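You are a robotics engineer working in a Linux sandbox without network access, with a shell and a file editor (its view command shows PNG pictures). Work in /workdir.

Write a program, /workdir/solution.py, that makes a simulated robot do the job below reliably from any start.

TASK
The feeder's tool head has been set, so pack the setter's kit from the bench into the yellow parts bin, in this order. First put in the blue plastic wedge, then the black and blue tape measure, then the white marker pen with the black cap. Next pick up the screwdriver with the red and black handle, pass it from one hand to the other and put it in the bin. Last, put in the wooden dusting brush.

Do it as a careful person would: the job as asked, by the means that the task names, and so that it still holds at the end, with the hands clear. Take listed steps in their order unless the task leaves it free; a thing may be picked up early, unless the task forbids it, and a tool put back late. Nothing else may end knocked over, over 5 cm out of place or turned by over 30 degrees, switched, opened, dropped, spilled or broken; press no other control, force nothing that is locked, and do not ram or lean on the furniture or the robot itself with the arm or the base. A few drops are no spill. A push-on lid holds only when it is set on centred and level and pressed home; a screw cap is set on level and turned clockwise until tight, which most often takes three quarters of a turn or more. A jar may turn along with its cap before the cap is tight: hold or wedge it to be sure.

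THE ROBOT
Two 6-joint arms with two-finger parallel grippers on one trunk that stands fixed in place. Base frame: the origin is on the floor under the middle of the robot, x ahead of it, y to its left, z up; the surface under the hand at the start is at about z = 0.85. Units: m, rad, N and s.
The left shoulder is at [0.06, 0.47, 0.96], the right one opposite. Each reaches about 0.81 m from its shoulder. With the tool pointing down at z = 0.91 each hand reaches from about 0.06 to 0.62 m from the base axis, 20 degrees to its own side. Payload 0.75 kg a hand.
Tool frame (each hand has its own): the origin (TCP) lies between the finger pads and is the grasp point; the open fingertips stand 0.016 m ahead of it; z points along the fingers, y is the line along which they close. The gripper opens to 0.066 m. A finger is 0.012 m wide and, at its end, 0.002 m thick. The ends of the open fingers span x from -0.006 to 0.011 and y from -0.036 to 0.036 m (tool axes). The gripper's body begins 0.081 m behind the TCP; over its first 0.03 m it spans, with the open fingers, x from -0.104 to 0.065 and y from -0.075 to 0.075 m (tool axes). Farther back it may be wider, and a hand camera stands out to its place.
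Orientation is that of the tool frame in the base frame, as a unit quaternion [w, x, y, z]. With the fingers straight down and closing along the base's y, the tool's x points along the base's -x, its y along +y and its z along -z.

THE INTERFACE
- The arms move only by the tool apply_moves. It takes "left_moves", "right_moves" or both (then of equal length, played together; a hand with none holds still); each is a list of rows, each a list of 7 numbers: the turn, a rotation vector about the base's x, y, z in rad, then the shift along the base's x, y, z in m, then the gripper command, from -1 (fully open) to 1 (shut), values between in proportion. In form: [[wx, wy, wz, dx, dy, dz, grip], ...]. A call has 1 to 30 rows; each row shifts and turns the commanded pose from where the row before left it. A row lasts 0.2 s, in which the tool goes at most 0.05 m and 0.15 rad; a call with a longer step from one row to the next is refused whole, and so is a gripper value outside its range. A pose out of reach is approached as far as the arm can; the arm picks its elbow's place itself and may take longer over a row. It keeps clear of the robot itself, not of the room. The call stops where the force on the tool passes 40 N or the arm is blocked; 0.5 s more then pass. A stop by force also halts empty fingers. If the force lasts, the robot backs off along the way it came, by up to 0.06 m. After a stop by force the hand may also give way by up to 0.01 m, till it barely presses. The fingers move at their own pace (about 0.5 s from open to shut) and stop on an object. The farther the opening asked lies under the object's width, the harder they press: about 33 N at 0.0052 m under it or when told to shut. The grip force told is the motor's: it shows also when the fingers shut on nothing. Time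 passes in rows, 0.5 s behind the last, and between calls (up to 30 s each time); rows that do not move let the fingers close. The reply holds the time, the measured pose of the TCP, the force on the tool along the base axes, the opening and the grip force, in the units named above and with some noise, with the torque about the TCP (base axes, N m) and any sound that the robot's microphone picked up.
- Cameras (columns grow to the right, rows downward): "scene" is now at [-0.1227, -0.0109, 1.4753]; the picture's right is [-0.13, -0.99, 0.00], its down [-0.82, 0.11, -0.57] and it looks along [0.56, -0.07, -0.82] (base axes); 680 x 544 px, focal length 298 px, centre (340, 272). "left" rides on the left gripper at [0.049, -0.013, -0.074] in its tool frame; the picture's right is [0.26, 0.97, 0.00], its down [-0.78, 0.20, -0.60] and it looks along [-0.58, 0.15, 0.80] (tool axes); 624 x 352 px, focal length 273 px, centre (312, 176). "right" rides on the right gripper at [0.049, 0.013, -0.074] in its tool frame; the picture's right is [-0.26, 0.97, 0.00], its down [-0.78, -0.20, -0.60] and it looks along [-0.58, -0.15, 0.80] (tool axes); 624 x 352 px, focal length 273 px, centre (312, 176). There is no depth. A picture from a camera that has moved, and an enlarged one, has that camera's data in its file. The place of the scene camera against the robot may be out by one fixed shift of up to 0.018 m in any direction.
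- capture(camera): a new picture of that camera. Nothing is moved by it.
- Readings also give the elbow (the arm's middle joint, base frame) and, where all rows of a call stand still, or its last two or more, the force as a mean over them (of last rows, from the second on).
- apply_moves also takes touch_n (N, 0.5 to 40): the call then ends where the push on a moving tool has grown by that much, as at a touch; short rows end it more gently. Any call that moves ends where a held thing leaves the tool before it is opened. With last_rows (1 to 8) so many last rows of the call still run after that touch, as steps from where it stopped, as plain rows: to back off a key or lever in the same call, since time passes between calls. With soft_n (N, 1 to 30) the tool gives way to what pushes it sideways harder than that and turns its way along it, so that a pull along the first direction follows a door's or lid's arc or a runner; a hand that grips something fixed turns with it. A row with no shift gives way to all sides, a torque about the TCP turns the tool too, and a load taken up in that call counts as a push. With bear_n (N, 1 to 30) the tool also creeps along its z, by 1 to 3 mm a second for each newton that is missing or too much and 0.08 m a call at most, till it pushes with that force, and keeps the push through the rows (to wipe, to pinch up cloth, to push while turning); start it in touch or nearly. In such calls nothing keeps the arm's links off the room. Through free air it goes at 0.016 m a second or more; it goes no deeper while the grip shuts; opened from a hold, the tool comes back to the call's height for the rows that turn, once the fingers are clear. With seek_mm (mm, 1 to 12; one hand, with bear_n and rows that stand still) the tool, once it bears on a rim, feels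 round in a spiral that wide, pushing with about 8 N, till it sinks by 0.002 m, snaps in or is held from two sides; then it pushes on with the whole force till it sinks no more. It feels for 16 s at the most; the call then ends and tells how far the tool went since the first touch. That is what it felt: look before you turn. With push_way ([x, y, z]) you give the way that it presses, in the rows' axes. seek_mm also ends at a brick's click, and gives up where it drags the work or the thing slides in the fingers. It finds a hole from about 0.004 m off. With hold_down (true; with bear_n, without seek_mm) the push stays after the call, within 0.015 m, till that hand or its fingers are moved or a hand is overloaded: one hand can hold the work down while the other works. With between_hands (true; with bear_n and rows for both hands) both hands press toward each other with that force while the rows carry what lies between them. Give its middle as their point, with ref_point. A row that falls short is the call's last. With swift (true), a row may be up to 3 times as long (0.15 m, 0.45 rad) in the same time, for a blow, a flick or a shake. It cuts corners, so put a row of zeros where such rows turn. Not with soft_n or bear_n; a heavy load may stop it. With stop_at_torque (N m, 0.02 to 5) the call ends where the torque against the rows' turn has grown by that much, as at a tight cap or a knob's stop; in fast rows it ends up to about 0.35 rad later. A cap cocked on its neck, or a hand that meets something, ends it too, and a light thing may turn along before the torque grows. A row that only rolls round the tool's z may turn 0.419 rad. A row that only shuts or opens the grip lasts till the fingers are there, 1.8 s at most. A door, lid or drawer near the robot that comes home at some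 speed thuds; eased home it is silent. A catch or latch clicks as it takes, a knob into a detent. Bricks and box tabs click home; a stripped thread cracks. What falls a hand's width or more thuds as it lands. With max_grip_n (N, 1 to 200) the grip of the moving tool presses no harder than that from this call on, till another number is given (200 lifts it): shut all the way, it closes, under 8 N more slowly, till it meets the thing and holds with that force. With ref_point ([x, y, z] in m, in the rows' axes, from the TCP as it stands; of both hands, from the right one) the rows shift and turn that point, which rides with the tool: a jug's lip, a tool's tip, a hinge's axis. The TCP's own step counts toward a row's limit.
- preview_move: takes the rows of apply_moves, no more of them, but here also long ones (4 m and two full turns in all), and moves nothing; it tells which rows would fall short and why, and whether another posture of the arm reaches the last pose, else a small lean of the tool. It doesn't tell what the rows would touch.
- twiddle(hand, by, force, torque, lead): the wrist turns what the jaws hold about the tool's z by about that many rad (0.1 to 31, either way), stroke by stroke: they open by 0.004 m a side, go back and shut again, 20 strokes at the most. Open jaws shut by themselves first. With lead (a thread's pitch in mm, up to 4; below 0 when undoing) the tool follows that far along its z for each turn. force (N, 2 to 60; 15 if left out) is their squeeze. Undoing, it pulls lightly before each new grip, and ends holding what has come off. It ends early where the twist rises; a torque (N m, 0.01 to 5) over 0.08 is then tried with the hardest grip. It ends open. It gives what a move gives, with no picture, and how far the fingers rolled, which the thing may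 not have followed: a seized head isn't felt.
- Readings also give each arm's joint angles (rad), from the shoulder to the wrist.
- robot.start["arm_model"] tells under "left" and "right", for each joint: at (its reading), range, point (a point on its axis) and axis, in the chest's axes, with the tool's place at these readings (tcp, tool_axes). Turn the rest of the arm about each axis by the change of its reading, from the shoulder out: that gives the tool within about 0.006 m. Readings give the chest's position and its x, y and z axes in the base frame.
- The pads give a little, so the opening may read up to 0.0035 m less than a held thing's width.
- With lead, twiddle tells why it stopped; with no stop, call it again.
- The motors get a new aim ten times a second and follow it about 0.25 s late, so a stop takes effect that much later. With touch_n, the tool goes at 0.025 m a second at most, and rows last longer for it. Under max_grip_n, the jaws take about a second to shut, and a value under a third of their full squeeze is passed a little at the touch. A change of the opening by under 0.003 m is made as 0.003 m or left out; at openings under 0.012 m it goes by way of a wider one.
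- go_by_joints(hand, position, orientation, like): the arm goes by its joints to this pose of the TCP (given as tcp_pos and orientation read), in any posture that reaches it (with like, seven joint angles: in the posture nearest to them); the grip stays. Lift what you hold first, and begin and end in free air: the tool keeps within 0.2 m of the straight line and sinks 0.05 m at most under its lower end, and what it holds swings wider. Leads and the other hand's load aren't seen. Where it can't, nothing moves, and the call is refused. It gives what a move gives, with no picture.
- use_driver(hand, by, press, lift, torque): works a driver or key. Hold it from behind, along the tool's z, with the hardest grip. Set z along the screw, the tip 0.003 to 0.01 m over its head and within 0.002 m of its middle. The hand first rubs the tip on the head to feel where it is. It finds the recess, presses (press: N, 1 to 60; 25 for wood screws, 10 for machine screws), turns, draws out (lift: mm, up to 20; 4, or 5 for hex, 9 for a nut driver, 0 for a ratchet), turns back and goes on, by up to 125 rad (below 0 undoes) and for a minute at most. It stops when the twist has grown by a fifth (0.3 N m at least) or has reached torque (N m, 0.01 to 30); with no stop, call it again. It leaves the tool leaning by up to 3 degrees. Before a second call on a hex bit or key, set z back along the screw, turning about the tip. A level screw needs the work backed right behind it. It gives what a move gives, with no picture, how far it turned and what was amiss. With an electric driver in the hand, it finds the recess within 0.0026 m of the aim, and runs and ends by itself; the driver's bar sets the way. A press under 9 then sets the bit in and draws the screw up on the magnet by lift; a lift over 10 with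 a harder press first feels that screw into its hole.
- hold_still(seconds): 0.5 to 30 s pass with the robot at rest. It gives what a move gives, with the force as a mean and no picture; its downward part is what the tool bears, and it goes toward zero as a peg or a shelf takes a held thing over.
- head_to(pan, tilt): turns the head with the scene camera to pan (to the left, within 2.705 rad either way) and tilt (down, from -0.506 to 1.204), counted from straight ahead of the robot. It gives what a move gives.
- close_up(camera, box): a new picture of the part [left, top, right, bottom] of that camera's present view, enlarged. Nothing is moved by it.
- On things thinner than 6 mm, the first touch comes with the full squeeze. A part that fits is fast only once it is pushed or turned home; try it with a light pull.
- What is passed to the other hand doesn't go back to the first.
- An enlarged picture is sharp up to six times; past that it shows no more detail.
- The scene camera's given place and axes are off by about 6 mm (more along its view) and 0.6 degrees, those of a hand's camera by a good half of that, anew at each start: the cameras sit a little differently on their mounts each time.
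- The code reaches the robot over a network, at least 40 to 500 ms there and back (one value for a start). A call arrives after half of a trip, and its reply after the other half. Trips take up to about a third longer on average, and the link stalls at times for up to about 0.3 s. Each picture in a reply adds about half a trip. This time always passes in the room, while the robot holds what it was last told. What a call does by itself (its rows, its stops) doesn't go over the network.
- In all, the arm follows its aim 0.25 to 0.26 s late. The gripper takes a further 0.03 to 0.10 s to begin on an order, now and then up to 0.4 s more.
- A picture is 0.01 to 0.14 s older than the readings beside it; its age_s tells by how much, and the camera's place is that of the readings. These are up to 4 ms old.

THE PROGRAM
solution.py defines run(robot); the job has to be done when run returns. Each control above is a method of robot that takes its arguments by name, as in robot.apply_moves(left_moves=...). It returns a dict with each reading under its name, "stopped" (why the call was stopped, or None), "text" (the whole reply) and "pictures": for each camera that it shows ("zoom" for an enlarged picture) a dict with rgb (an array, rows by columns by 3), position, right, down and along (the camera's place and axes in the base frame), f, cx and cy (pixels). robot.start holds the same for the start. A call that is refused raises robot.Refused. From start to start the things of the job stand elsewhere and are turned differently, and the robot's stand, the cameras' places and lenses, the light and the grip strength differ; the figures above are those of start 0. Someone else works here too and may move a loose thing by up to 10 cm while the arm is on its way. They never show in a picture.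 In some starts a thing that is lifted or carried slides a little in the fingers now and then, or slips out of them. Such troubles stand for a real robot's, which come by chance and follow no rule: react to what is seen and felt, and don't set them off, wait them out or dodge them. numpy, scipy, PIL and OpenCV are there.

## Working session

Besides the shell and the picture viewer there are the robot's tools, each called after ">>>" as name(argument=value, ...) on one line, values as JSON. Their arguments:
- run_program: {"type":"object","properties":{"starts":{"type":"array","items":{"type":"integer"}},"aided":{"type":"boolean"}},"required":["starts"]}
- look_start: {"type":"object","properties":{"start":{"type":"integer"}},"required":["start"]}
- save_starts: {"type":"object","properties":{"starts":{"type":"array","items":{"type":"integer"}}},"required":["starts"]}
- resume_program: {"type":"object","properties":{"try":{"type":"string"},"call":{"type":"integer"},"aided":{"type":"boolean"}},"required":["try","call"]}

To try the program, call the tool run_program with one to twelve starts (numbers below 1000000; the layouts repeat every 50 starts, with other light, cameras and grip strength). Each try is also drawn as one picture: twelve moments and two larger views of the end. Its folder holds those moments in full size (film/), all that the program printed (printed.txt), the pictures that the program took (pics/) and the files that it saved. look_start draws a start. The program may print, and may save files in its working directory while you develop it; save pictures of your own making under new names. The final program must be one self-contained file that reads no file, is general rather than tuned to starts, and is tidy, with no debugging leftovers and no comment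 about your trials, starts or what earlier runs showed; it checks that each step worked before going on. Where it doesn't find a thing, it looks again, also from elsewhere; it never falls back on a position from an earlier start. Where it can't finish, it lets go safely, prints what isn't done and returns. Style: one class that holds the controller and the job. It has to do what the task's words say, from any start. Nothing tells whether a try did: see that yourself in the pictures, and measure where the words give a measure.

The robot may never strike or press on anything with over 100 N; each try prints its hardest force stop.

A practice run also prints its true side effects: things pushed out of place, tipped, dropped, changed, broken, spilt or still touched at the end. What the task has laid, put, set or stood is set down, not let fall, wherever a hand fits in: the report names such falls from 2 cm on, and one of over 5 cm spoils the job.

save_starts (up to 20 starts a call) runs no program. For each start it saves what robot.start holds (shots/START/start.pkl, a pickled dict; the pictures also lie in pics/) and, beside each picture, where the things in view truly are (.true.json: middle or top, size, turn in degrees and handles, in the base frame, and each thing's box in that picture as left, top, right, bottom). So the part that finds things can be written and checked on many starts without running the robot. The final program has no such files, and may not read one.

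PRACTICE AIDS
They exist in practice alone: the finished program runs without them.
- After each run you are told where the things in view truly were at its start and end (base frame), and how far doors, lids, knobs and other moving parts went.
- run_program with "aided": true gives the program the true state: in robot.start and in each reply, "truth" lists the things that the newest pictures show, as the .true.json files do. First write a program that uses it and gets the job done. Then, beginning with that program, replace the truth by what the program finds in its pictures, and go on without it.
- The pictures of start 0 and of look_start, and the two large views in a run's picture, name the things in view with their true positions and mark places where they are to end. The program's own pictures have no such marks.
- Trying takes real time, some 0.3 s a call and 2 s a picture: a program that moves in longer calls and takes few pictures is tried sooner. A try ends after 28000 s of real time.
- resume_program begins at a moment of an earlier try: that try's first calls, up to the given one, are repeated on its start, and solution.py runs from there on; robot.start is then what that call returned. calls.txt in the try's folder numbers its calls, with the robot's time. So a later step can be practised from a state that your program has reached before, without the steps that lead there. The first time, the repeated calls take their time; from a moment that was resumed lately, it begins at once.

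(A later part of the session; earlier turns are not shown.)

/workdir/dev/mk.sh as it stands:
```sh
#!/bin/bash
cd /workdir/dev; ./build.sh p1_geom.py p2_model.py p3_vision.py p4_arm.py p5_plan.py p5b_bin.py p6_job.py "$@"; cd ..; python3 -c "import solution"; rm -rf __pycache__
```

```bash
cd /workdir/dev; cat p1_geom.py p2_model.py p4_arm.py
```

```text
import itertools
from types import SimpleNamespace as Record

import cv2
import numpy as np
from scipy.spatial import ConvexHull, cKDTree
from scipy.spatial.transform import Rotation

# ---------------------------------------------------------------- geometry
# Poses are 4 x 4 matrices in the base frame; most helpers also take stacks of them.

BENCH = 0.85
UP = np.array([0.0, 0.0, 1.0])


def pose(shift=(0, 0, 0), turn=(0, 0, 0)):
    """The pose with this origin and this rotation vector."""
    shift, turn = np.broadcast_arrays(np.asarray(shift, float), np.asarray(turn, float))
    T = np.zeros(shift.shape[:-1] + (4, 4))
    T[..., :3, :3] = Rotation.from_rotvec(turn.reshape(-1, 3).copy()).as_matrix().reshape(shift.shape + (3,))
    T[..., :3, 3] = shift
    T[..., 3, 3] = 1
    return T


def about(axis, angle):
    """A turn about the x (0), y (1) or z (2) axis."""
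    T = np.zeros(np.shape(angle) + (4, 4))
    i, j = (axis + 1) % 3, (axis + 2) % 3
    T[..., axis, axis] = T[..., 3, 3] = 1
    T[..., i, i] = T[..., j, j] = np.cos(angle)
    T[..., j, i], T[..., i, j] = np.sin(angle), -np.sin(angle)
    return T


def inverse(T):
    return np.linalg.inv(T)


def apply(T, points):
    return np.asarray(points, float) @ np.swapaxes(T[..., :3, :3], -1, -2) + T[..., None, :3, 3]


def shifted(T, shift):
    """T moved along the base axes."""
    return pose(shift) @ T


def turn_between(A, B):
    """The rotation vector, in base axes, that turns A into B."""
    return Rotation.from_matrix(B[..., :3, :3] @ np.swapaxes(A[..., :3, :3], -1, -2)).as_rotvec()


def distance(A, B):
    return np.linalg.norm((A - B)[..., :3, 3], axis=-1)


def angle_between(A, B):
    return np.linalg.norm(turn_between(A, B), axis=-1)


def heading(T):
    return np.arctan2(T[1, 0], T[0, 0])


def unit(v):
    return v / np.maximum(np.linalg.norm(v, axis=-1, keepdims=True), 1e-12)


def block(xs, ys, zs):
    return np.array(list(itertools.product(xs, ys, zs)), float)


def lathe(*profile):
    """Points of a body of revolution about x, from (x, radius) pairs."""
    a = np.linspace(0, 2 * np.pi, 20, endpoint=False)
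    return np.array([(x, r * np.cos(t), r * np.sin(t)) for x, r in profile for t in a])


def rounded(xs, ys, zs, r):
    """Points of a block whose edges are rounded by r."""
    core = block(*[(lo + r, hi - r) for lo, hi in (xs, ys, zs)])
    ball = unit(np.array([d for d in itertools.product((-1, 0, 1), repeat=3) if any(d)], float))
    middle = core.mean(0)
    return np.array([c + r * d for c in core for d in ball if np.all(d * (c - middle) >= 0)])


def pivot(T, turn):
    """T turned about its own origin by a rotation vector in base axes."""
    turned = pose(turn=turn) @ T
    turned[..., :3, 3] = T[..., :3, 3]
    return turned


def corners(parts):
    return np.vstack([points for _, points in parts])


def spread_out(pool, count):
    """The indices of so many points of the pool that lie well apart, the outermost first."""
    chosen, room = [], np.linalg.norm(pool - pool.mean(0), axis=1)
    for _ in range(count):
        chosen.append(room.argmax())
        room = np.minimum(room, np.linalg.norm(pool - pool[chosen[-1]], axis=1))
    return chosen


def cloud(parts, count):
    """So many points, spread evenly over the corners and edges of a shape."""
    share = np.linspace(0, 1, 25)[:, None, None, None]
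    faces = np.vstack([points[ConvexHull(points).simplices] for _, points in parts])
    pool = np.unique(np.round(faces + share * (np.roll(faces, 1, 1) - faces), 4).reshape(-1, 3), axis=0)
    return pool[spread_out(pool, count)]
from p1_geom import *
#---8<---


# ---------------------------------------------------------------- shapes
# A shape is a list of convex parts, each (colour, corner points), about the middle of the thing.

def prism(profile, half_width):
    """An outline in x and z, drawn out along y."""
    return np.array([(x, y, z) for x, z in profile for y in (-half_width, half_width)])


def disc(radius, start=0.0, end=2 * np.pi):
    return [(radius * np.cos(a), radius * np.sin(a)) for a in np.linspace(start, end, 17)]


def bin_shape():
    """The bin: x across, y from its low front to its back; the walls lean out a little."""
    full, low = (-0.0625, 0.0618), (-0.0625, 0.0066)
    across, front, back = (-0.0716, 0.0716), (-0.1166, -0.1136), (0.1139, 0.1169)
    parts = [block(across, back, full), block(across, front, low), block(across, (0.106, 0.1169), (0.042, 0.051)),
             block(across, (-0.1166, 0.1169), (-0.0625, -0.0585))]
    for side in (-1, 1):
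        parts.append(np.vstack([block([side * 0.0746], (-0.1136, 0.1139), full),
                                block([side * 0.0716], (-0.1166, 0.1169), full)]))
        parts.append(block((side * 0.0635, side * 0.0716), front, full))
    for points in parts:
        points[:, :2] *= 1 - 0.2 * (0.0618 - points[:, 2:])
    return [("yellow", points) for points in parts]


def finger_shape(gap, whole=False):
    """The two fingers in the tool frame: their pointed halves, or with the bulging roots as well."""
    parts = [np.vstack([block((-0.0018, 0.0081), (0.0004, 0.0024), [0.016]),
                        block((-0.0211, 0.0198), (0.0055, 0.0255), [-0.04])])]
    if whole:
        parts.append(np.vstack([block((-0.022, 0.022), (0.005, 0.026), (-0.04, -0.066)),
                                block((-0.029, 0.028), (0.005, 0.029), (-0.047, -0.058))]))
    return [("dark", (points + [0, gap / 2, 0]) * [1, side, 1]) for points in parts for side in (-1, 1)]


# The rest of the hand in the tool frame: slide rail, motor, the two camera heads, wrist.
HAND_BODY = [("dark", np.vstack([block(*sides) for sides in blocks])) for blocks in (
    [((-0.021, 0.021), (-0.075, 0.075), (-0.107, -0.077)), ((-0.036, 0.029), (-0.03, 0.03), (-0.107, -0.079))],
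    [((-0.06, 0.025), (-0.022, 0.022), (-0.135, -0.1))],
    [((0.04, 0.065), (-0.025, 0.025), (-0.093, -0.068))],
    [((-0.104, -0.085), (-0.022, 0.022), [-0.092]), ((-0.111, -0.06), (-0.022, 0.022), (-0.135, -0.107))],
    [((-0.035, 0.03), (-0.035, 0.035), (-0.23, -0.135))])]

SHAPES = {
    "bin": bin_shape(),
    "wedge": [("blue", prism([(-0.07, -0.011), (-0.07, -0.0097), (0.042, 0.0107), (0.07, 0.0107), (0.07, -0.011)],
                             0.0188))],
    "tape": [("case", np.vstack([prism(disc(0.0342 - r, 0, np.pi) + [(r - 0.036, r - 0.0335), (0.037 - r, r - 0.0335)],
                                       0.012 + r) for r in (0, 0.003)])),
             ("case", prism(disc(0.0235), 0.0168)),
             ("case", prism([(0.0165, 0.0305), (0.021, 0.0322), (0.0295, 0.0238), (0.028, 0.019)], 0.0058))],
    "marker": [("dark", lathe((0.0188, 0.0096), (0.0637, 0.0096), (0.0668, 0.008))),
               ("white", lathe((-0.061, 0.0085), (0.0188, 0.0085))),
               ("dark", lathe((-0.068, 0.0078), (-0.067, 0.0087), (-0.061, 0.0087)))],
    "screwdriver": [("red", lathe((-0.1015, 0.007), (-0.0995, 0.0125), (-0.094, 0.0167), (-0.0855, 0.017))),
                    ("dark", lathe((-0.0855, 0.017), (-0.045, 0.0172), (-0.0244, 0.0128))),
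                    ("red", lathe((-0.0244, 0.0128), (-0.008, 0.0136), (-0.0035, 0.0122))),
                    ("steel", lathe((-0.0035, 0.003), (0.087, 0.003))),
                    ("dark", lathe((0.087, 0.003), (0.097, 0.003), (0.102, 0.001)))],
    "brush": [("wood", rounded((-0.065, 0.065), (-0.018, 0.018), (0.0057, 0.023), 0.0055)),
              ("dark", block((-0.0605, 0.0605), (-0.0158, 0.0158), (-0.023, 0.0057)))],
}


# How each thing is held, in its own frame: the span of x and the z at which it may be gripped, the x at which it
# balances, how much a grip away from there counts against it, and the turns about x at which it can lie.
HOLDS = {
    "wedge": Record(span=(0.02, 0.056), level=0.002, balance=0.018, droop=2.5, rests=(0, 90, 180, 270)),
    "tape": Record(span=(-0.003, 0.003), level=0.013, balance=0.0, droop=100, rests=(0, 90, 270)),
    "marker": Record(span=(-0.045, 0.045), level=0.0, balance=0.0, droop=3, rests=(0,)),
    "screwdriver": Record(span=(-0.068, -0.014), level=0.0, balance=-0.035, droop=6, rests=(0,)),
    "brush": Record(span=(-0.04, 0.04), level=0.012, balance=0.0, droop=6, rests=(0, 90, 180, 270)),
}
CLOUDS = {name: cloud(parts, 110) for name, parts in SHAPES.items()}
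FINGER_CLOUD, BODY_CLOUD = cloud(finger_shape(0.02, whole=True)[::2], 70), cloud(HAND_BODY, 300)


def hand_cloud(gap):
    finger = FINGER_CLOUD - [0, gap / 2 - 0.01, 0]
    return np.vstack([finger, finger * [1, -1, 1], BODY_CLOUD])


def resting_poses(name):
    """The ways in which a thing can lie on the bench at the origin, the usual one first."""
    poses = []
    for degrees in HOLDS[name].rests if name in HOLDS else (0,):
        slope = {("screwdriver", 0): 0.056, ("wedge", 180): -0.18}.get((name, degrees), 0.0)
        T = about(1, slope) @ about(0, np.radians(degrees))
        poses.append(shifted(T, UP * (BENCH - apply(T, corners(SHAPES[name]))[:, 2].min())))
    return poses
from p2_model import *
#---8<---


# ---------------------------------------------------------------- arms
# Joints: waist, shoulder, elbow, forearm roll, wrist pitch, wrist roll (counted as for the right arm).

SHOULDER = {"left": np.array([0.06, 0.47, 0.96]), "right": np.array([0.06, -0.47, 0.96])}
UPPER_ARM, FOREARM, HAND_LENGTH = np.array([0.06, 0.0, 0.3]), 0.3, 0.2
EASY_REACH, FULL_REACH = 0.572, 0.589       # from shoulder to wrist; a nearly straight arm is hard to steer
JOINT_LOW = np.array([-1.9, -1.2, 0.55, -2.6, 0.3, -2.85])
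JOINT_HIGH = np.array([1.9, 1.15, 2.75, 2.6, 2.1, 2.85])


def forward(hand, joints):
    """The tool's pose at these joint angles."""
    waist, shoulder, elbow, twist, pitch, roll = np.moveaxis(joints, -1, 0)
    return (pose(SHOULDER[hand]) @ about(2, waist) @ about(1, shoulder) @ pose(UPPER_ARM) @ about(1, elbow)
            @ pose(FOREARM * UP) @ about(2, twist) @ about(1, pitch) @ about(2, roll) @ pose(HAND_LENGTH * UP))


def joints_for(hand, T):
    """The joint angles, elbow up, for a pose of the tool; out of reach the elbow comes out straight."""
    wrist = T[..., :3, 3] - HAND_LENGTH * T[..., :3, 2] - SHOULDER[hand]
    upper, crook = np.linalg.norm(UPPER_ARM), np.arctan2(UPPER_ARM[0], UPPER_ARM[2])
    bend = np.arccos(np.clip(((wrist ** 2).sum(-1) - upper ** 2 - FOREARM ** 2) / (2 * upper * FOREARM), -1, 1))
    waist = np.arctan2(wrist[..., 1], wrist[..., 0])
    shoulder = (np.arctan2(np.hypot(wrist[..., 0], wrist[..., 1]), wrist[..., 2]) - crook
                - np.arctan2(FOREARM * np.sin(bend), upper + FOREARM * np.cos(bend)))
    R = np.swapaxes(about(2, waist) @ about(1, shoulder + bend + crook), -1, -2) @ T
    return np.stack([waist, shoulder, bend + crook, np.arctan2(R[..., 1, 2], R[..., 0, 2]),
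                     np.arccos(np.clip(R[..., 2, 2], -1, 1)), np.arctan2(R[..., 2, 1], -R[..., 2, 0])], -1)


def arm_solids(hand, joints, gap):
    """Generous convex bodies, as points in the base frame, that cover an arm and its hand."""
    T = forward(hand, joints)
    elbow = apply(pose(SHOULDER[hand]) @ about(2, joints[0]) @ about(1, joints[1]), [UPPER_ARM])[0]
    wrist = T[:3, 3] - HAND_LENGTH * T[:3, 2]
    cube = block(*[(-1, 1)] * 3)
    links = [np.vstack([end + 0.042 * cube for end in ends]) for ends in ((SHOULDER[hand], elbow), (elbow, wrist))]
    parts = [apply(T, points) for _, points in HAND_BODY + finger_shape(gap, whole=True)]
    return links + [(points[:, None] + 0.005 * cube).reshape(-1, 3) for points in parts]


def joint_room(hand, T):
    """How far, in rad, the joints stay inside their comfortable range; below zero the pose is out of reach."""
    joints = joints_for(hand, T)
    return np.minimum(joints - JOINT_LOW, JOINT_HIGH - joints).min(-1)


def lead(hand, joints, way):
    """By how much the command has to lead the joints against weight and friction; way runs from -1 to 1."""
    lever = np.linalg.norm((forward(hand, joints)[..., :3, 3] - SHOULDER[hand])[..., :2], axis=-1, keepdims=True)
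    sag = np.array([0, -0.006, -0.003, 0, 0, 0]) + lever * [0, -0.038, -0.004, 0, 0, 0]
    friction = np.array([0.003, 0.003, 0.007, 0.004, 0.006, 0.004]) + lever * [0, 0.036, 0.008, 0, 0, 0]
    return sag + friction * way


def stretch(hand, T):
    """The distance from the shoulder to the wrist."""
    return np.linalg.norm(T[..., :3, 3] - HAND_LENGTH * T[..., :3, 2] - SHOULDER[hand], axis=-1)


def within_reach(hand, T, reach=EASY_REACH):
    """T, leaned about the TCP just so far that the wrist comes within reach."""
    to_shoulder = SHOULDER[hand] - T[..., :3, 3]
    span = np.linalg.norm(to_shoulder, axis=-1, keepdims=True)
    allowed = np.arccos(np.clip((span ** 2 + HAND_LENGTH ** 2 - reach ** 2) / (2 * span * HAND_LENGTH), -1, 1))
    present = np.arccos(np.clip((-T[..., :3, 2] * to_shoulder / span).sum(-1, keepdims=True), -1, 1))
    return pivot(T, unit(np.cross(to_shoulder, T[..., :3, 2])) * np.maximum(present - allowed, 0))


def line(hand, start, end, step):
    """Poses along the straight way from start to end, without the start."""
    share = np.linspace(0, 1, 2 + int(distance(start, end) / step))[1:, None]
    poses = shifted(pivot(start, share * turn_between(start, end)), share * (end - start)[:3, 3])
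    reach = (1 - share) * stretch(hand, start) + share * stretch(hand, end)
    return within_reach(hand, poses, np.clip(reach, 0.53, FULL_REACH))


def paced(hand, joints):
    """Poses, one for each row of a move, along the way through these joint angles."""
    def resampled(joints, marks, at):
        return np.stack([np.interp(at, marks, column) for column in joints.T], 1)

    fine = resampled(joints, np.arange(len(joints)), np.linspace(0, len(joints) - 1, 12 * len(joints)))
    poses = forward(hand, fine)
    rows = np.maximum(distance(poses[:-1], poses[1:]) / 0.035, angle_between(poses[:-1], poses[1:]) / 0.12)
    rows = np.concatenate([[0], np.cumsum(rows + 1e-9)])
    return forward(hand, resampled(fine, rows, np.linspace(0, rows[-1], int(rows[-1]) + 2)))
```

```bash
cd /workdir/dev; cat p5_plan.py p5b_bin.py; cat debug.py
```

```text
from p3_vision import *
from p4_arm import *
#---8<---


# ---------------------------------------------------------------- planning
# Costs are in metres of height that a thing is let go above its resting place; other drawbacks are weighed alike.

GRID, GRID_ORIGIN, GRID_SIZE = 0.002, np.array([-0.1, -0.9]), (900, 600)
CELLS = GRID_ORIGIN + GRID * np.stack(np.meshgrid(np.arange(GRID_SIZE[1]), np.arange(GRID_SIZE[0])), -1)
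CLUTTER = np.where(CELLS[..., 0] > 0.6, BENCH + 0.05, BENCH).astype(np.float32)
DOWN = about(1, np.pi)
FULL_GAP, PINCH = 0.066, 0.008              # the widest opening, and how far ahead of the TCP things are gripped
BIN_FLOOR, BIN_RIM, BIN_INSIDE = BENCH + 0.004, BENCH + 0.125, np.array([0.07, 0.111])
EASY_FALL, SAFE_FALL = 0.034, 0.044         # how far the middle of a thing may sink when it is let go
BIN_MOUTH = [("yellow", block((-0.0716, 0.0716), (-0.1139, 0.1139), [0.0618]))]
PLACE_RANGES = [(-0.05, 0.05), (-0.095, 0.095), (-3.3, 3.3), (-0.9, 0.9), (-1.0, 1.0)]


def widened(heights, margin):
    size = 2 * round(margin / GRID) + 1
    return cv2.dilate(heights, cv2.getStructuringElement(cv2.MORPH_ELLIPSE, (size, size)))


def relief(things, margin, ground=BENCH):
    """A height map of the ground with these (name, pose) things on it, each widened by the margin."""
    heights = np.full(GRID_SIZE, ground, np.float32)
    for points in (apply(T, part) for name, T in things for _, part in SHAPES[name]):
        under = np.zeros(GRID_SIZE, np.uint8)
        paint(under, (points[:, :2] - GRID_ORIGIN) / GRID)
        under, faces = under > 0, ConvexHull(points).equations
        faces = faces[faces[:, 2] > 0.2]
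        tops = -(CELLS[under] @ faces[:, :2].T + faces[:, 3]) / faces[:, 2]
        heights[under] = np.maximum(heights[under], tops.min(1, initial=points[:, 2].max()))
    return widened(heights, margin)


def headroom(heights, T, points):
    """How far the points, at the poses T, could sink before they touch the height map."""
    world = T[..., :3, :].astype(np.float32) @ np.vstack([points.T, np.ones(len(points))]).astype(np.float32)
    column, row = (np.clip((world[..., i, :] - float(GRID_ORIGIN[i])) / GRID + 0.5, 0, GRID_SIZE[1 - i] - 1)
                   .astype(np.int32) for i in (0, 1))
    return (world[..., 2, :] - heights[row, column]).min(-1)


def settled(name, P, heights):
    """The pose in which a thing comes to rest on the height map when it sinks and tips from P."""
    rest = max(resting_poses(name), key=lambda rest: rest[2, :3] @ P[2, :3])
    poses = pivot(pose(P[:3, 3] * [1, 1, 0], heading(P) * UP) @ rest,
                  np.outer(np.linspace(-0.6, 0.6, 61), unit(np.cross(UP, P[:3, 0]))))
    poses = shifted(poses, -np.outer(headroom(heights, poses, CLOUDS[name]), UP))
    return poses[apply(poses, [[HOLDS[name].balance, 0, 0]])[:, 0, 2].argmin()]


def minimise(cost, ranges, rng, count=400, rounds=100):
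    """Differential evolution among neighbours; cost takes an array for each parameter. Returns the best, and its cost."""
    low, high = np.transpose(ranges)

    def costs_of(trials):
        return cost(*(low + trials * (high - low)).T)

    trials = rng.random((30 * count, len(low)))
    trials = trials[np.argsort(costs_of(trials))[:count]]
    costs, each = costs_of(trials), np.arange(count)
    for _ in range(rounds):
        near = cKDTree(trials).query(trials, k=25)[1]
        leader, one, other = (trials[near[each, k]] for k in (costs[near].argmin(1), *rng.integers(0, 25, (2, count))))
        step = rng.uniform(0.3, 0.9, (count, 1)) * (leader - trials + one - other) + rng.normal(0, 0.004, trials.shape)
        children = np.clip(trials + step * (rng.random(trials.shape) < 0.8), 0, 1)
        new_costs = costs_of(children)
        trials, costs = np.where((new_costs < costs)[:, None], children, trials), np.minimum(new_costs, costs)
    return low + trials[costs.argmin()] * (high - low), float(costs.min())


def strain(hand, T):
    """A penalty for poses that the arm can't take, and a little one for those that it can only just take."""
    beyond = np.maximum(stretch(hand, T)[..., None] - [EASY_REACH, FULL_REACH], 0)
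    return beyond @ [0.25, 10] + np.maximum(-joint_room(hand, T), 0)


def strain_from_above(hand, T):
    """A penalty for poses that the arm can't take, or can't come down to."""
    return strain(hand, T) + strain(hand, within_reach(hand, shifted(T, 0.12 * UP)))


def gripping(point, pitch, flip):
    """The tool's pose that holds this point between the fingertips, from above and closing along y."""
    return pose(point) @ about(1, pitch) @ about(2, np.pi * (flip > 0)) @ DOWN @ pose(-PINCH * UP)


def grasp_poses(name, P, along, pitch, roll, flip):
    """Grasps of a thing that lies at P: the tool's poses, and the thing's pose in the tool once it is gripped."""
    point = apply(P, np.multiply.outer(along, [1, 0, 0])) + HOLDS[name].level * P[2, 2] * UP
    point[:, 2] = np.maximum(point[:, 2], BENCH + 0.0025 + 0.008 * (np.cos(pitch) + np.abs(np.sin(pitch))))
    level, hand = pose(point) @ about(2, heading(P)), gripping(np.zeros(3), pitch, flip)
    return level @ about(0, roll) @ hand, inverse(level @ hand) @ P


def fresh_hold(name, along, pitch, flip):
    """A thing's pose in the tool when it is gripped at this place on its axis."""
    return inverse(gripping(np.multiply.outer(along, [1, 0, 0]) + HOLDS[name].level * UP, pitch, flip))


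def pinched(hold):
    """Where on its x axis a held thing is gripped."""
    return apply(inverse(hold), [PINCH * UP])[..., 0, 0]


def width_between_fingers(name, hold):
    """The width of a thing where it is gripped; hold is its pose in the tool frame."""
    points = apply(hold, CLOUDS[name])
    return float(np.ptp(points[np.argsort(np.hypot(points[:, 0], points[:, 2] - PINCH))[:30], 1]))


def hold_cost(name, along, pitch):
    """How unsteady a hold is."""
    return HOLDS[name].droop * (along - HOLDS[name].balance) ** 2 + 0.012 * pitch ** 2


def grasp_cost(hand, bench, G, roll):
    """How awkward these grasps are among the things on the bench."""
    clash = np.maximum(0.001 - headroom(bench.heights, G, hand_cloud(bench.gap)), 0)
    clash += np.maximum(0.015 - headroom(bench.cluttered, G, BODY_CLOUD), 0)
    return 0.03 * np.abs(roll) + 0.1 * roll ** 2 + 10 * clash + strain_from_above(hand, G)


def placing(hand, name, hold, pit, x, y, yaw, slope, roll):
    """Lowers a held thing into a pit as far as it and the hand go: the tool's poses, their costs, the fall left.

    The last five parameters give the thing's place and attitude in the pit's frame; with no roll the fingers close
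    along a level line.
    """
    side = hold[..., 1, :3] * np.sign(-hold[..., :1, 0])
    attitude = about(1, slope) @ about(0, roll - np.arctan2(side[..., 2], side[..., 1]))
    inner = pose(np.stack([x, y, 0 * x], -1)) @ about(2, yaw) @ attitude
    P = pit.pose @ inner
    T = P @ inverse(hold)
    under_thing = headroom(pit.heights, P, CLOUDS[name])
    sink = np.minimum(under_thing, headroom(pit.heights, T, hand_cloud(pit.gap)) - 0.001)
    T = shifted(T, -np.multiply.outer(sink, UP))
    outside = np.abs(apply(inner, CLOUDS[name][:24])[..., :2]).max(-2) - pit.inside
    fall = P[..., 2, 3] - sink - pit.lowest
    cost = fall + 2 * np.maximum(fall - EASY_FALL, 0) + 0.2 * (under_thing - sink) + 0.004 * (slope ** 2 + roll ** 2)
    cost += pit.aside * (0.15 - np.abs(x) - np.abs(y)) + pit.lengthwise * np.abs(np.cos(yaw))
    return T, cost + 5 * np.maximum(outside, 0).sum(-1) + strain_from_above(hand, T), fall


def backed(T, by):
    """T drawn back along the fingers."""
    return T @ pose(-by * UP)


def room_between_hands(giver_hold, taker_hold, rolls):
    """For each roll of the taker about the held thing's axis, how close the two hands come during the pass."""
    giver = cKDTree(apply(inverse(giver_hold), np.vstack([hand_cloud(0.03), hand_cloud(FULL_GAP)])))
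    points = np.vstack([hand_cloud(0.03)] + [hand_cloud(FULL_GAP) - back * UP for back in (0, 0.015, 0.03, 0.06)])
    return np.array([giver.query(apply(about(0, roll) @ inverse(taker_hold), points))[0].min() for roll in rolls])
from p5_plan import *
#---8<---


# ---------------------------------------------------------------- matching by area
# In the bin and between the fingers, things hide and tint each other, and their outlines are hard to follow.

# How each colour shows there: middle and spread of log(red / green), log(green / blue) and log(brightness).
TINTS = {"yellow": ((0.2, 0.95, -0.4), (0.09, 0.28, 0.55)), "blue": ((-0.24, -0.33, -0.85), (0.13, 0.14, 0.5)),
         "dark": ((0.08, 0.15, -1.55), (0.1, 0.2, 0.45)), "white": ((0.07, 0.15, -0.35), (0.06, 0.18, 0.35)),
         "wood": ((0.27, 0.4, -0.15), (0.06, 0.13, 0.3)), "red": ((0.85, 0.2, -0.4), (0.22, 0.25, 0.5))}
LAYERS = [*TINTS, "case"]


def tint_layers(view):
    """For each colour in LAYERS, how likely each pixel is to have it."""
    r, g, b = np.moveaxis(np.log((view.rgb + 6) / (view.white + 6)), -1, 0)
    tint = np.dstack([r - g, g - b, np.max([r, g, b], 0)])
    odds = np.array([(1 + (((tint - middle) / spread) ** 2).sum(-1) / 5) ** -4 for middle, spread in TINTS.values()])
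    layers = dict(zip(TINTS, odds / odds.sum(0)))
    return np.array([*layers.values(), layers["dark"] + 0.8 * layers["blue"]], np.float32)


def skin(parts, count):
    """Patches that cover a shape: their middles, their outward normals scaled by their areas, and their layers."""
    rng, hulls, patches = np.random.default_rng(0), [ConvexHull(points) for _, points in parts], []
    for (colour, points), hull in zip(parts, hulls):
        faces = points[hull.simplices]
        areas = np.linalg.norm(np.cross(faces[:, 1] - faces[:, 0], faces[:, 2] - faces[:, 0]), axis=1)
        face = rng.choice(len(faces), int(hull.area * 6e5), p=areas / areas.sum())
        spots = np.einsum("nk,nki->ni", rng.dirichlet([1, 1, 1], len(face)), faces[face])
        bare = np.ones(len(spots), bool)
        for other in hulls:
            bare &= (other is hull) | ((spots @ other.equations[:, :3].T + other.equations[:, 3]).max(1) > 1e-4)
        patches.append(np.c_[spots, hull.equations[face, :3], np.full(len(face), LAYERS.index(colour))][bare])
    patches = np.vstack(patches).astype(np.float32)
    chosen = patches[spread_out(patches[:, :6] * [1, 1, 1, 0.002, 0.002, 0.002], count)]
    share = np.bincount(cKDTree(chosen[:, :3]).query(patches[:, :3])[1], minlength=count) / len(patches)
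    return Record(points=chosen[:, :3], normals=np.float32(4 * share[:, None]) * chosen[:, 3:6],
                  layers=chosen[:, 6].astype(int))


TINTED = {name: [part for part in SHAPES[name] if part[0] in LAYERS] for name in HOLDS}
SKINS = {name: skin(parts, 400) for name, parts in TINTED.items()}


def silhouette(view, T, parts):
    mask = np.zeros_like(view.blind)
    for points in (before_lens(view, T, points) for _, points in parts):
        if len(points):
            paint(mask, project(view, apply(T, points)))
    return mask


def prepare(view, B, distance_to_thing):
    """Readies a view for matching by area: inside the bin B the ground is yellow, elsewhere it is mostly pale."""
    view.layers, view.range = tint_layers(view), distance_to_thing
    view.on_bin = cv2.erode(silhouette(view, B, SHAPES["bin"]), np.ones((9, 9), np.uint8)) > 0
    yellow, white = (view.layers[LAYERS.index(colour)] for colour in ("yellow", "white"))
    view.ground = np.where(view.on_bin, np.maximum(yellow, 0.2), np.maximum(yellow + white, 0.5))


def backdrop(view, things):
    """For each pixel: how deep it sees among these things, and what a patch of each colour would add to them."""
    depth, explained = np.where(view.hidden > 0, 0, np.inf), view.ground.copy()
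    for T, (colour, points) in ((T, part) for name, T in things for part in TINTED[name]):
        rows, columns = np.nonzero(silhouette(view, T, [(colour, points)]))
        rays = np.c_[(np.c_[columns, rows] - view.centre) / view.f, np.ones(len(rows))]
        faces = ConvexHull(apply(inverse(view.camera) @ T, points)).equations
        faces = faces[faces[:, 3] > 0]
        reach = (faces[:, 3] / np.maximum(-rays @ faces[:, :3].T, 1e-3)).max(1, initial=0)
        nearer = tuple(index[reach < depth[rows, columns]] for index in (rows, columns))
        explained[nearer] = view.layers[LAYERS.index(colour)][nearer]
        depth[rows, columns] = np.minimum(reach, depth[rows, columns])
    depth[[0, -1]] = depth[:, [0, -1]] = 0
    return Record(depth=depth.astype(np.float32), gain=view.layers - explained)


def gain(view, back, name, poses):
    """How much of a view a thing explains at these poses, in units of its mean silhouette at the view's range."""
    patches, T = SKINS[name], (inverse(view.camera) @ poses)[..., :3, :].astype(np.float32)
    points, normals = T[..., :3] @ patches.points.T + T[..., 3:], T[..., :3] @ patches.normals.T
    far = np.maximum(points[:, 2], 0.02)
    column, row = (np.clip(view.f * points[:, i] / far + float(view.centre[i]) + 0.5, 0, size - 1).astype(int)
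                   for i, size in enumerate(back.depth.shape[::-1]))
    area = np.maximum(-(points * normals).sum(1), 0) / np.maximum(far, 0.055) ** 3 * view.range ** 2
    return (area * back.gain[patches.layers, row, column] * ramp(back.depth[row, column] - far, -0.004, 0.004)).sum(1)


def lay(views, B, name, contents, rng):
    """The pose in the bin B at which a thing best explains the views, the other contents staying; and how well."""
    last, others = contents[name], [(other, B @ T) for other, T in contents.items() if other != name]
    backs = [backdrop(view, others) for view in views]

    def placed(*steps):
        x, y, lift, yaw, slope, roll = np.array(steps) ** 3
        T = pivot(shifted(last, np.stack([0.1 * x, 0.18 * y, 0 * x], -1)), np.outer(np.pi * yaw, UP))
        T = T @ about(1, 1.5 * slope) @ about(0, np.pi * roll)
        points = apply(T, CLOUDS[name][:30])
        T[:, 2, 3] += 0.05 * lift + BIN_FLOOR - B[2, 3] - points[..., 2].min(1)
        return T, np.maximum(np.abs(points[..., :2]).max(1) - BIN_INSIDE, 0).sum(1)

    def explained(T):
        return sum(gain(view, back, name, B @ T) for view, back in zip(views, backs))

    def cost(*steps):
        T, outside = placed(*steps)
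        return 30 * outside + 4 * T[:, 2, 3] + 2 * distance(T, last) + 0.02 * angle_between(T, last) - explained(T)

    best = placed(*minimise(cost, [(-1, 1), (-1, 1), (0, 1), (-1, 1), (-1, 1), (-1, 1)], rng, 150, 50)[0][:, None])[0]
    return best[0], explained(best)[0]


def seat(view, name, hold, others, rng):
    """How a thing that was held like this now sits in the fingers, and how much more of the view that explains.

    The view and the other things are given in the tool's frame.
    """
    back = backdrop(view, others)

    def placed(*steps):
        slide, sink, swing = np.array(steps) * np.abs(steps)
        moved = pose(PINCH * UP + np.stack([0.04 * slide, 0 * slide, 0.012 * sink], -1)) @ about(1, 1.4 * swing)
        return moved @ pose(-PINCH * UP) @ hold

    def cost(*steps):
        return np.square(steps).T @ [0.15, 0.1, 0.1] - gain(view, back, name, placed(*steps))

    best = placed(*minimise(cost, [(-1, 1)] * 3, rng, 60, 25)[0][:, None])[0]
    return best, np.subtract(*gain(view, back, name, np.array([best, hold])))
from p6_job import *
#---8<---

import pickle, time, traceback
np.set_printoptions(precision=3, suppress=True, linewidth=200)
SHORT={'pile wedge':'wedge','parts bin':'bin','tape measure':'tape','marker pen':'marker','cross screwdriver':'screwdriver','dusting brush':'brush'}
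def mm(v): return np.round(np.asarray(v)*1000).astype(int)
def dg(v): return np.round(np.degrees(v),1)
class Spy:
    def __init__(s,robot): s.r=robot; s.start=robot.start; s.Refused=robot.Refused; s.truth={}; s.n=0; s.pics=[]; s.log=None; s.fresh=[]
    def __getattr__(s,k):
        f=getattr(s.r,k)
        def g(**kw):
            o=f(**kw); s.n+=1
            t=o.get('truth')
            if t and o.get('pictures'):
                t=t['things'] if isinstance(t,dict) else t
                s.fresh=[SHORT[x['name']] for x in t if x['name'] in SHORT]
                s.truth.update({SHORT[x['name']]:x for x in t if x['name'] in SHORT})
            if o.get('pictures'): s.pic=list(o['pictures'].values())[0]
            if o.get('stopped'): s.log('   stop:',o['stopped'][:90])
            for l in o.get('text','').splitlines():
                if any(w in l for w in('sound','heard','short','thud')): s.log('   text:',l[:150])
            return o
        return g
_sight,_fit,_judge=sight,fit,judge
class Debug(KitPacker):
    def __init__(s,robot):
        s.lines=[]; s.views=[]; robot.log=s.log
        super().__init__(robot)
        global judge
        def judge(view,name,seen,strict=False):
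            seen=_judge(view,name,seen,strict)
            if hasattr(view,'rec'): view.rec['seen'].append((name,view.camera.copy(),seen.guess,seen.pose,seen.quality,seen.shown,np.packbits(view.hidden>0)))
            return seen
    def log(s,*a): s.lines.append('%3d %5.1f '%(s.robot.n,s.readings['t'])+' '.join(str(x) for x in a))
    def keep(s,v,tag):
        p=dict(s.robot.pic); p['rgb']=cv2.imencode('.jpg',np.ascontiguousarray(p['rgb'][...,::-1]),[1,97,cv2.IMWRITE_JPEG_SAMPLING_FACTOR,cv2.IMWRITE_JPEG_SAMPLING_FACTOR_444])[1]
        v.rec=dict(pic=p,tag=tag,n=s.robot.n,seen=[],truth=dict(s.robot.truth),camera=s.camera(v,s.errors),mount=s.mounts.get(v.source),gap={h:s.gap(h) for h in OTHER},errors=s.errors.copy(),source=v.source,joints=getattr(v,'joints',None),given=getattr(v,'given',None),poses=dict(s.poses),packed=dict(s.packed),held={h:(x.name,x.hold) for h,x in s.held.items() if x},tools={h:s.tool(h) for h in OTHER},blind=np.packbits(v.blind>0))
        s.views.append(v.rec); s.log('view',len(s.views)-1,tag); return v
    def hand_view(s,h): return s.keep(super().hand_view(h),h)
    def scene_view(s,points=None): return s.keep(super().scene_view(points),'scene')
    def err(s,n):
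        t=s.robot.truth.get(n)
        if not t or n not in s.poses: return ''
        return 'err %s %.1f'%(mm(s.poses[n][:2,3]-t['centre'][:2]),(np.degrees(heading(s.poses[n]))-t['yaw']+90)%180-90)
    def fuse(s,view,name,seen):
        ok=super().fuse(view,name,seen)
        s.log('  fuse',name,'q%.2f sh%.2f chi%.0f'%(seen.quality,seen.shown,seen.surprise),'' if ok else 'REJECT',s.err(name)); return ok
    def discover(s,view,name,places):
        ok=super().discover(view,name,places); s.log('  discover',name,ok); return ok
    def plan_hold(s,h,n,spans):
        p=super().plan_hold(h,n,spans); s.log('PLAN hold',h,n,'c%d fall %d'%(mm(p.cost),mm(p.fall)),'at',mm(pinched(p.hold))); return p
    def plan_setting_down(s,h,t):
        T=super().plan_setting_down(h,t); s.log('PLAN SETDOWN',h,t,None if T is None else T[:3,3]); return T
    def inspect(s,h,n):
        ok=super().inspect(h,n); B=s.poses['bin']; s.views[-1]['after']=dict(s.packed); T=s.robot.truth
        s.log('INSPECT',n,ok,*['%s%s'%(k[:3],mm((B@P)[:3,3]-T[k]['centre']) if k in T else mm(P[:3,3])) for k,P in s.packed.items()],'| fell',mm(s.let-(T[n]['centre'][2] if n in T else (B@s.packed.get(n,B))[2,3])),'tilt',T.get(n,{}).get('tilt')); return ok
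    def plan_grasp(s,h,n):
        p=super().plan_grasp(h,n); s.log('PLAN grasp',h,n,'c%d'%mm(p.cost),p.possible,mm(p.best[:1]),dg(p.best[1:3]),mm(p.best[4:6]),dg(p.best[6:])); return p
    def plan_placing(s,h,m,near=None):
        p=super().plan_placing(h,m,near); s.log('PLAN place',h,'c%d fall %d'%(mm(p.cost),mm(p.fall)),mm(p.best[:2]),dg(p.best[2:]),'z',mm(p.goal[2,3]),'tilt',dg(np.arccos(-p.goal[2,2]))); return p
    def plan_pass(s,g):
        p=super().plan_pass(g); s.log('PLAN pass c%d'%mm(p.cost),p.best[:3],dg(p.best[3:]),'giver at',mm(pinched(s.held[g].hold)),'taker at',mm(pinched(inverse(p.on_thing)))); return p
    easing=False; let=0
    def follow(s,h,path):
        ok=super().follow(h,path)
        if s.easing: s.log('      stage z',mm(path[-1][2,3]),mm((s.tool(h)-path[-1])[:3,3]),dg(turn_between(path[-1],s.tool(h))),'F',s.readings[h+'_force'],'lag',mm((s.reported(h)-forward(h,s.commands[h]))[2,3]),'d',mm(stretch(h,path[-1])))
        return ok
    def ease_to(s,h,goal):
        s.easing=True; d=super().ease_to(h,goal); s.easing=False; s.log('ease',h,mm((s.tool(h)-goal)[:3,3]),dg(turn_between(goal,s.tool(h))),'F',s.readings[h+'_force']); return d
    def open_to(s,h,g):
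        super().open_to(h,g)
        if g<FULL_GAP: s.log('grip',h,mm(g),'->',round(s.gap(h)*1000,1),s.readings[h+'_finger_force'])
    def check_hold(s,h):
        b=s.held[h].hold if s.held[h] else None; ok=super().check_hold(h)
        if ok:
            x=s.held[h]; D=x.hold@inverse(b); s.views[-1]['after']=x.hold; s.log('hold',x.name,'q%.2f'%x.quality,'moved',mm(D[:3,3]),dg(turn_between(b,x.hold)),'gap',round(s.gap(h)*1000,1),s.holderr(h))
        else: s.log('LOST',h)
        return ok
    def holderr(s,h):
        x=s.held[h]; t=s.robot.truth.get(x.name); P=s.tool(h)@x.hold
        if not t or x.name not in s.robot.fresh: return ''
        return 'ERR %s yaw %.0f slope %.0f/%s'%(mm(s.tool(h)[:3,:3].T@(P[:3,3]-t['centre'])),(np.degrees(heading(P))-t['yaw']+90)%180-90,np.degrees(np.arcsin(P[2,0])),t.get('tilt'))
    def reach_for_offer(s,t,on):
        P=super().reach_for_offer(t,on); o=s.held[OTHER[t]].offer; s.log('offer q%.2f'%o.quality,mm((o.pose-o.guess)[:3,3]),dg(turn_between(o.guess,o.pose))); return P
    def travel(s,h,goal,**k):
        ok=super().travel(h,goal,**k)
        if not ok or distance(s.tool(h),goal)>.025: s.log('TRAVEL',h,ok,mm((s.tool(h)-goal)[:3,3]))
        return ok
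    def let_go(s,h,gap):
        x=s.held[h]; P=s.tool(h)@x.hold
        s.log('RELEASE',x.name,'lowest',mm(apply(P,CLOUDS[x.name])[:,2].min()-BIN_FLOOR),'middle',mm(P[2,3]-s.pit(x.name,0).lowest),'balance',mm(apply(P,[[HOLDS[x.name].balance,0,0]])[0,2]-s.pit(x.name,0).lowest))
        t=s.robot.truth.get(x.name); s.let=t['centre'][2] if t and x.name in s.robot.fresh else P[2,3]
        return super().let_go(h,gap)
    def pick(s,n): s.log('PICK',n); return super().pick(n)
    def find(s,n): s.log('FIND',n); return super().find(n)
    def survey(s,*n): s.log('SURVEY',*n); return super().survey(*n)
def run(robot):
    d=Debug(Spy(robot)); t0=time.process_time()
    try: d.run()
    except Exception: d.log(traceback.format_exc()); print(traceback.format_exc()[-600:])
    d.log('errors',dg(d.errors[:12]),mm(d.errors[12:15]),'mount',d.mount_match,'cpu',time.process_time()-t0)
    open('log.txt','w').write('\n'.join(d.lines)+'\n'); pickle.dump(d.views,open('log.pkl','wb'))
    print('packed',len(d.packed),*['%s %d'%(k.lower(),sum(k in l for l in d.lines)) for k in ('PICK','LOST','SETDOWN','stop:')],'cpu %d'%(time.process_time()-t0))
```

```bash
cd /workdir; dev/mk.sh debug.py; cp solution.py tmp/sol_019.py
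```

```text
(no output)
```

>>> run_program(starts=[5,12,13,9,16,17,18,19], aided=true)

```text
start 5: the program ran to its end; ended at 601 s after 379 calls; force stops 0; side effects: none; picture: runs/021_start5/film.png
truly, at the start (base frame, m): pile wedge middle [0.559, 0.401, 0.861], turned 109.0 degrees; parts bin middle [0.525, 0.027, 0.912], turned 68.0 degrees; tape measure middle [0.303, -0.287, 0.883], turned -43.0 degrees; marker pen middle [0.446, 0.284, 0.859], turned -124.0 degrees; cross screwdriver middle [0.457, -0.138, 0.865], turned 179.0 degrees; dusting brush middle [0.592, 0.223, 0.873], turned 133.0 degrees; pile ticket middle [0.58, -0.4, 0.85], its own corners [[0.545, -0.335, 0.85], [0.539, -0.461, 0.85], [0.615, -0.465, 0.85], [0.621, -0.339, 0.851]], 100% lying open; ticket pad middle [0.6, -0.57, 0.855], turned -86.0 degrees
truly, at the end (base frame, m): pile wedge middle [0.506, 0.027, 0.865], turned 158.0 degrees; parts bin middle [0.525, 0.027, 0.912], turned 68.0 degrees; tape measure middle [0.574, 0.012, 0.874], turned 56.0 degrees; marker pen middle [0.496, -0.027, 0.863], turned 156.0 degrees; cross screwdriver middle [0.522, -0.002, 0.877], turned -40.0 degrees; dusting brush middle [0.515, 0.051, 0.901], turned -56.0 degrees
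truly, parts that move: right separator foot knob turns from 0 (shut) to 180 (open) degrees: 0 at the start, 0 to 0 on the way, 0 at the end
packed 5 pick 8 lost 1 setdown 1 stop: 1 cpu 76

start 12: the program ran to its end; ended at 595 s after 334 calls; force stops 0; side effects: none; picture: runs/021_start12/film.png
truly, at the start (base frame, m): pile wedge middle [0.417, 0.222, 0.861], turned -178.0 degrees; parts bin middle [0.416, 0.077, 0.912], turned 88.0 degrees; tape measure middle [0.4, -0.117, 0.883], turned -177.0 degrees; marker pen middle [0.356, 0.458, 0.859], turned 49.0 degrees; cross screwdriver middle [0.43, -0.239, 0.865], turned -143.0 degrees; dusting brush middle [0.577, 0.399, 0.873], turned 77.0 degrees; pile ticket middle [0.58, -0.4, 0.85], its own corners [[0.545, -0.335, 0.85], [0.539, -0.461, 0.85], [0.615, -0.465, 0.85], [0.621, -0.339, 0.851]], 100% lying open; ticket pad middle [0.6, -0.57, 0.855], turned -86.0 degrees
truly, at the end (base frame, m): pile wedge middle [0.375, 0.059, 0.865], turned -4.0 degrees; parts bin middle [0.416, 0.076, 0.912], turned 88.0 degrees; tape measure middle [0.48, 0.093, 0.87], turned -69.0 degrees; marker pen middle [0.34, 0.071, 0.869], turned -64.0 degrees; cross screwdriver middle [0.413, 0.083, 0.877], turned -34.0 degrees; dusting brush middle [0.384, 0.067, 0.901], turned 157.0 degrees
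packed 5 pick 8 lost 0 setdown 0 stop: 0 cpu 69

start 13: the program ran to its end; ended at 666 s after 444 calls; force stops 0; side effects: cross screwdriver was let fall 3 cm into its place; picture: runs/021_start13/film.png
truly, at the start (base frame, m): pile wedge middle [0.368, 0.326, 0.861], turned 141.0 degrees; parts bin middle [0.502, -0.08, 0.912], turned -23.0 degrees; tape measure middle [0.268, -0.301, 0.883], turned -79.0 degrees; marker pen middle [0.348, 0.186, 0.859], turned 1.0 degrees; cross screwdriver middle [0.405, -0.338, 0.865], turned -125.0 degrees; dusting brush middle [0.551, 0.183, 0.873], turned -83.0 degrees
truly, at the end (base frame, m): parts bin middle [0.496, -0.078, 0.912], turned -22.0 degrees; tape measure middle [0.443, -0.144, 0.887], turned -12.0 degrees; cross screwdriver middle [0.481, -0.055, 0.879], turned 100.0 degrees; dusting brush middle [0.511, -0.047, 0.895], turned 104.0 degrees; pile ticket middle [0.53, -0.5, 0.85], its own corners [[0.495, -0.435, 0.85], [0.489, -0.562, 0.85], [0.565, -0.566, 0.85], [0.571, -0.439, 0.851]], 100% lying open; pile ticket middle [0.53, -0.35, 0.85], its own corners [[0.49, -0.288, 0.85], [0.494, -0.415, 0.85], [0.57, -0.412, 0.851], [0.566, -0.285, 0.85]], 100% lying open; wiping cloth middle [0.567, 0.498, 0.851], its own corners [[0.461, 0.618, 0.851], [0.464, 0.381, 0.851], [0.665, 0.381, 0.851], [0.662, 0.618, 0.851]], 100% lying open
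packed 5 pick 9 lost 0 setdown 3 stop: 0 cpu 95

start 9: the program ran to its end; ended at 711 s after 480 calls; force stops 0; side effects: none; picture: runs/021_start9/film.png
truly, at the start (base frame, m): pile wedge middle [0.512, 0.211, 0.861], turned -99.0 degrees; parts bin middle [0.512, -0.066, 0.912], turned 102.0 degrees; tape measure middle [0.411, -0.39, 0.883], turned -4.0 degrees; marker pen middle [0.378, 0.325, 0.859], turned 78.0 degrees; cross screwdriver middle [0.513, -0.309, 0.865], turned -93.0 degrees; dusting brush middle [0.553, 0.345, 0.873], turned -32.0 degrees
truly, at the end (base frame, m): pile wedge middle [0.494, -0.08, 0.865], turned -168.0 degrees; parts bin middle [0.512, -0.066, 0.912], turned 102.0 degrees; tape measure middle [0.586, -0.079, 0.872], turned -77.0 degrees; cross screwdriver middle [0.506, -0.062, 0.881], turned 54.0 degrees; dusting brush middle [0.478, -0.051, 0.896], turned 39.0 degrees
truly, parts that move: spray bottle trigger turns from 0 (shut) to 20 (open) degrees: -0 at the start, -0 to -0 on the way, -0 at the end
packed 5 pick 10 lost 0 setdown 3 stop: 0 cpu 98

start 16: the program ran to its end; ended at 459 s after 329 calls; force stops 0; side effects: pile wedge was let fall 2 cm into its place; picture: runs/021_start16/film.png
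truly, at the start (base frame, m): pile wedge middle [0.507, 0.225, 0.861], turned 79.0 degrees; parts bin middle [0.374, 0.059, 0.912], turned 179.0 degrees; tape measure middle [0.436, -0.19, 0.883], turned -83.0 degrees; marker pen middle [0.375, 0.341, 0.859], turned 149.0 degrees; cross screwdriver middle [0.381, -0.413, 0.865], turned -158.0 degrees; dusting brush middle [0.59, 0.215, 0.873], turned -72.0 degrees; pile ticket middle [0.58, -0.5, 0.85], its own corners [[0.545, -0.435, 0.85], [0.539, -0.561, 0.85], [0.615, -0.565, 0.85], [0.621, -0.439, 0.851]], 100% lying open; pile ticket middle [0.58, -0.35, 0.85], its own corners [[0.54, -0.288, 0.85], [0.544, -0.415, 0.85], [0.62, -0.412, 0.851], [0.616, -0.285, 0.85]], 100% lying open
truly, at the end (base frame, m): pile wedge middle [0.382, 0.031, 0.865], turned 92.0 degrees; parts bin middle [0.374, 0.059, 0.912], turned 179.0 degrees; tape measure middle [0.347, 0.125, 0.882], turned 13.0 degrees; marker pen middle [0.38, -0.015, 0.869], turned -153.0 degrees; cross screwdriver middle [0.404, 0.051, 0.88], turned 66.0 degrees; dusting brush middle [0.358, 0.042, 0.893], turned -125.0 degrees
packed 5 pick 6 lost 0 setdown 0 stop: 0 cpu 61

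start 17: the program ran to its end; ended at 512 s after 313 calls; force stops 0; side effects: marker pen was let fall 3 cm into its place; picture: runs/021_start17/film.png
truly, at the start (base frame, m): pile wedge middle [0.446, 0.322, 0.861], turned -62.0 degrees; parts bin middle [0.533, -0.008, 0.912], turned 12.0 degrees; tape measure middle [0.482, -0.251, 0.883], turned 112.0 degrees; marker pen middle [0.336, 0.119, 0.859], turned 90.0 degrees; cross screwdriver middle [0.444, -0.439, 0.865], turned 133.0 degrees; dusting brush middle [0.615, 0.234, 0.873], turned 104.0 degrees
truly, at the end (base frame, m): pile wedge middle [0.525, 0.019, 0.865], turned -37.0 degrees; parts bin middle [0.535, -0.009, 0.912], turned 12.0 degrees; tape measure middle [0.57, -0.072, 0.887], turned 18.0 degrees; marker pen middle [0.466, 0.018, 0.865], turned -78.0 degrees; cross screwdriver middle [0.536, 0.015, 0.885], turned 138.0 degrees; dusting brush middle [0.496, 0.01, 0.884], turned 105.0 degrees
packed 5 pick 6 lost 0 setdown 0 stop: 0 cpu 60

start 18: the program ran to its end; ended at 531 s after 372 calls; force stops 0; side effects: none; picture: runs/021_start18/film.png
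truly, at the start (base frame, m): pile wedge middle [0.447, 0.345, 0.861], turned -173.0 degrees; parts bin middle [0.51, -0.132, 0.912], turned -142.0 degrees; tape measure middle [0.301, -0.348, 0.883], turned -81.0 degrees; marker pen middle [0.401, 0.201, 0.859], turned -78.0 degrees; cross screwdriver middle [0.451, -0.428, 0.865], turned 97.0 degrees; dusting brush middle [0.554, 0.185, 0.873], turned 122.0 degrees; wiping cloth middle [0.617, 0.498, 0.851], its own corners [[0.511, 0.618, 0.851], [0.514, 0.381, 0.851], [0.715, 0.381, 0.851], [0.712, 0.618, 0.851]], 100% lying open
truly, at the end (base frame, m): pile wedge middle [0.481, -0.111, 0.865], turned 124.0 degrees; parts bin middle [0.506, -0.128, 0.912], turned -141.0 degrees; tape measure middle [0.587, -0.185, 0.887], turned -142.0 degrees; cross screwdriver middle [0.509, -0.128, 0.874], turned -87.0 degrees; dusting brush middle [0.539, -0.166, 0.882], turned -106.0 degrees
packed 5 pick 7 lost 0 setdown 1 stop: 0 cpu 74

start 19: the program ran to its end; ended at 573 s after 359 calls; force stops 0; side effects: none; picture: runs/021_start19/film.png
truly, at the start (base frame, m): pile wedge middle [0.446, 0.286, 0.861], turned -10.0 degrees; parts bin middle [0.488, 0.084, 0.912], turned 100.0 degrees; tape measure middle [0.402, -0.282, 0.883], turned 47.0 degrees; marker pen middle [0.356, 0.401, 0.859], turned -84.0 degrees; cross screwdriver middle [0.493, -0.213, 0.865], turned -98.0 degrees; dusting brush middle [0.527, 0.386, 0.873], turned -171.0 degrees; pile ticket middle [0.58, -0.4, 0.85], its own corners [[0.545, -0.335, 0.85], [0.539, -0.461, 0.85], [0.615, -0.465, 0.85], [0.621, -0.339, 0.851]], 100% lying open; ticket pad middle [0.6, -0.57, 0.855], turned -86.0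 degrees
truly, at the end (base frame, m): pile wedge middle [0.462, 0.089, 0.865], turned -171.0 degrees; parts bin middle [0.488, 0.084, 0.912], turned 100.0 degrees; tape measure middle [0.586, 0.077, 0.887], turned 100.0 degrees; marker pen middle [0.536, 0.078, 0.863], turned -121.0 degrees; cross screwdriver middle [0.488, 0.103, 0.875], turned 24.0 degrees; dusting brush middle [0.511, 0.081, 0.891], turned -130.0 degrees
packed 5 pick 9 lost 0 setdown 1 stop: 0 cpu 76
```

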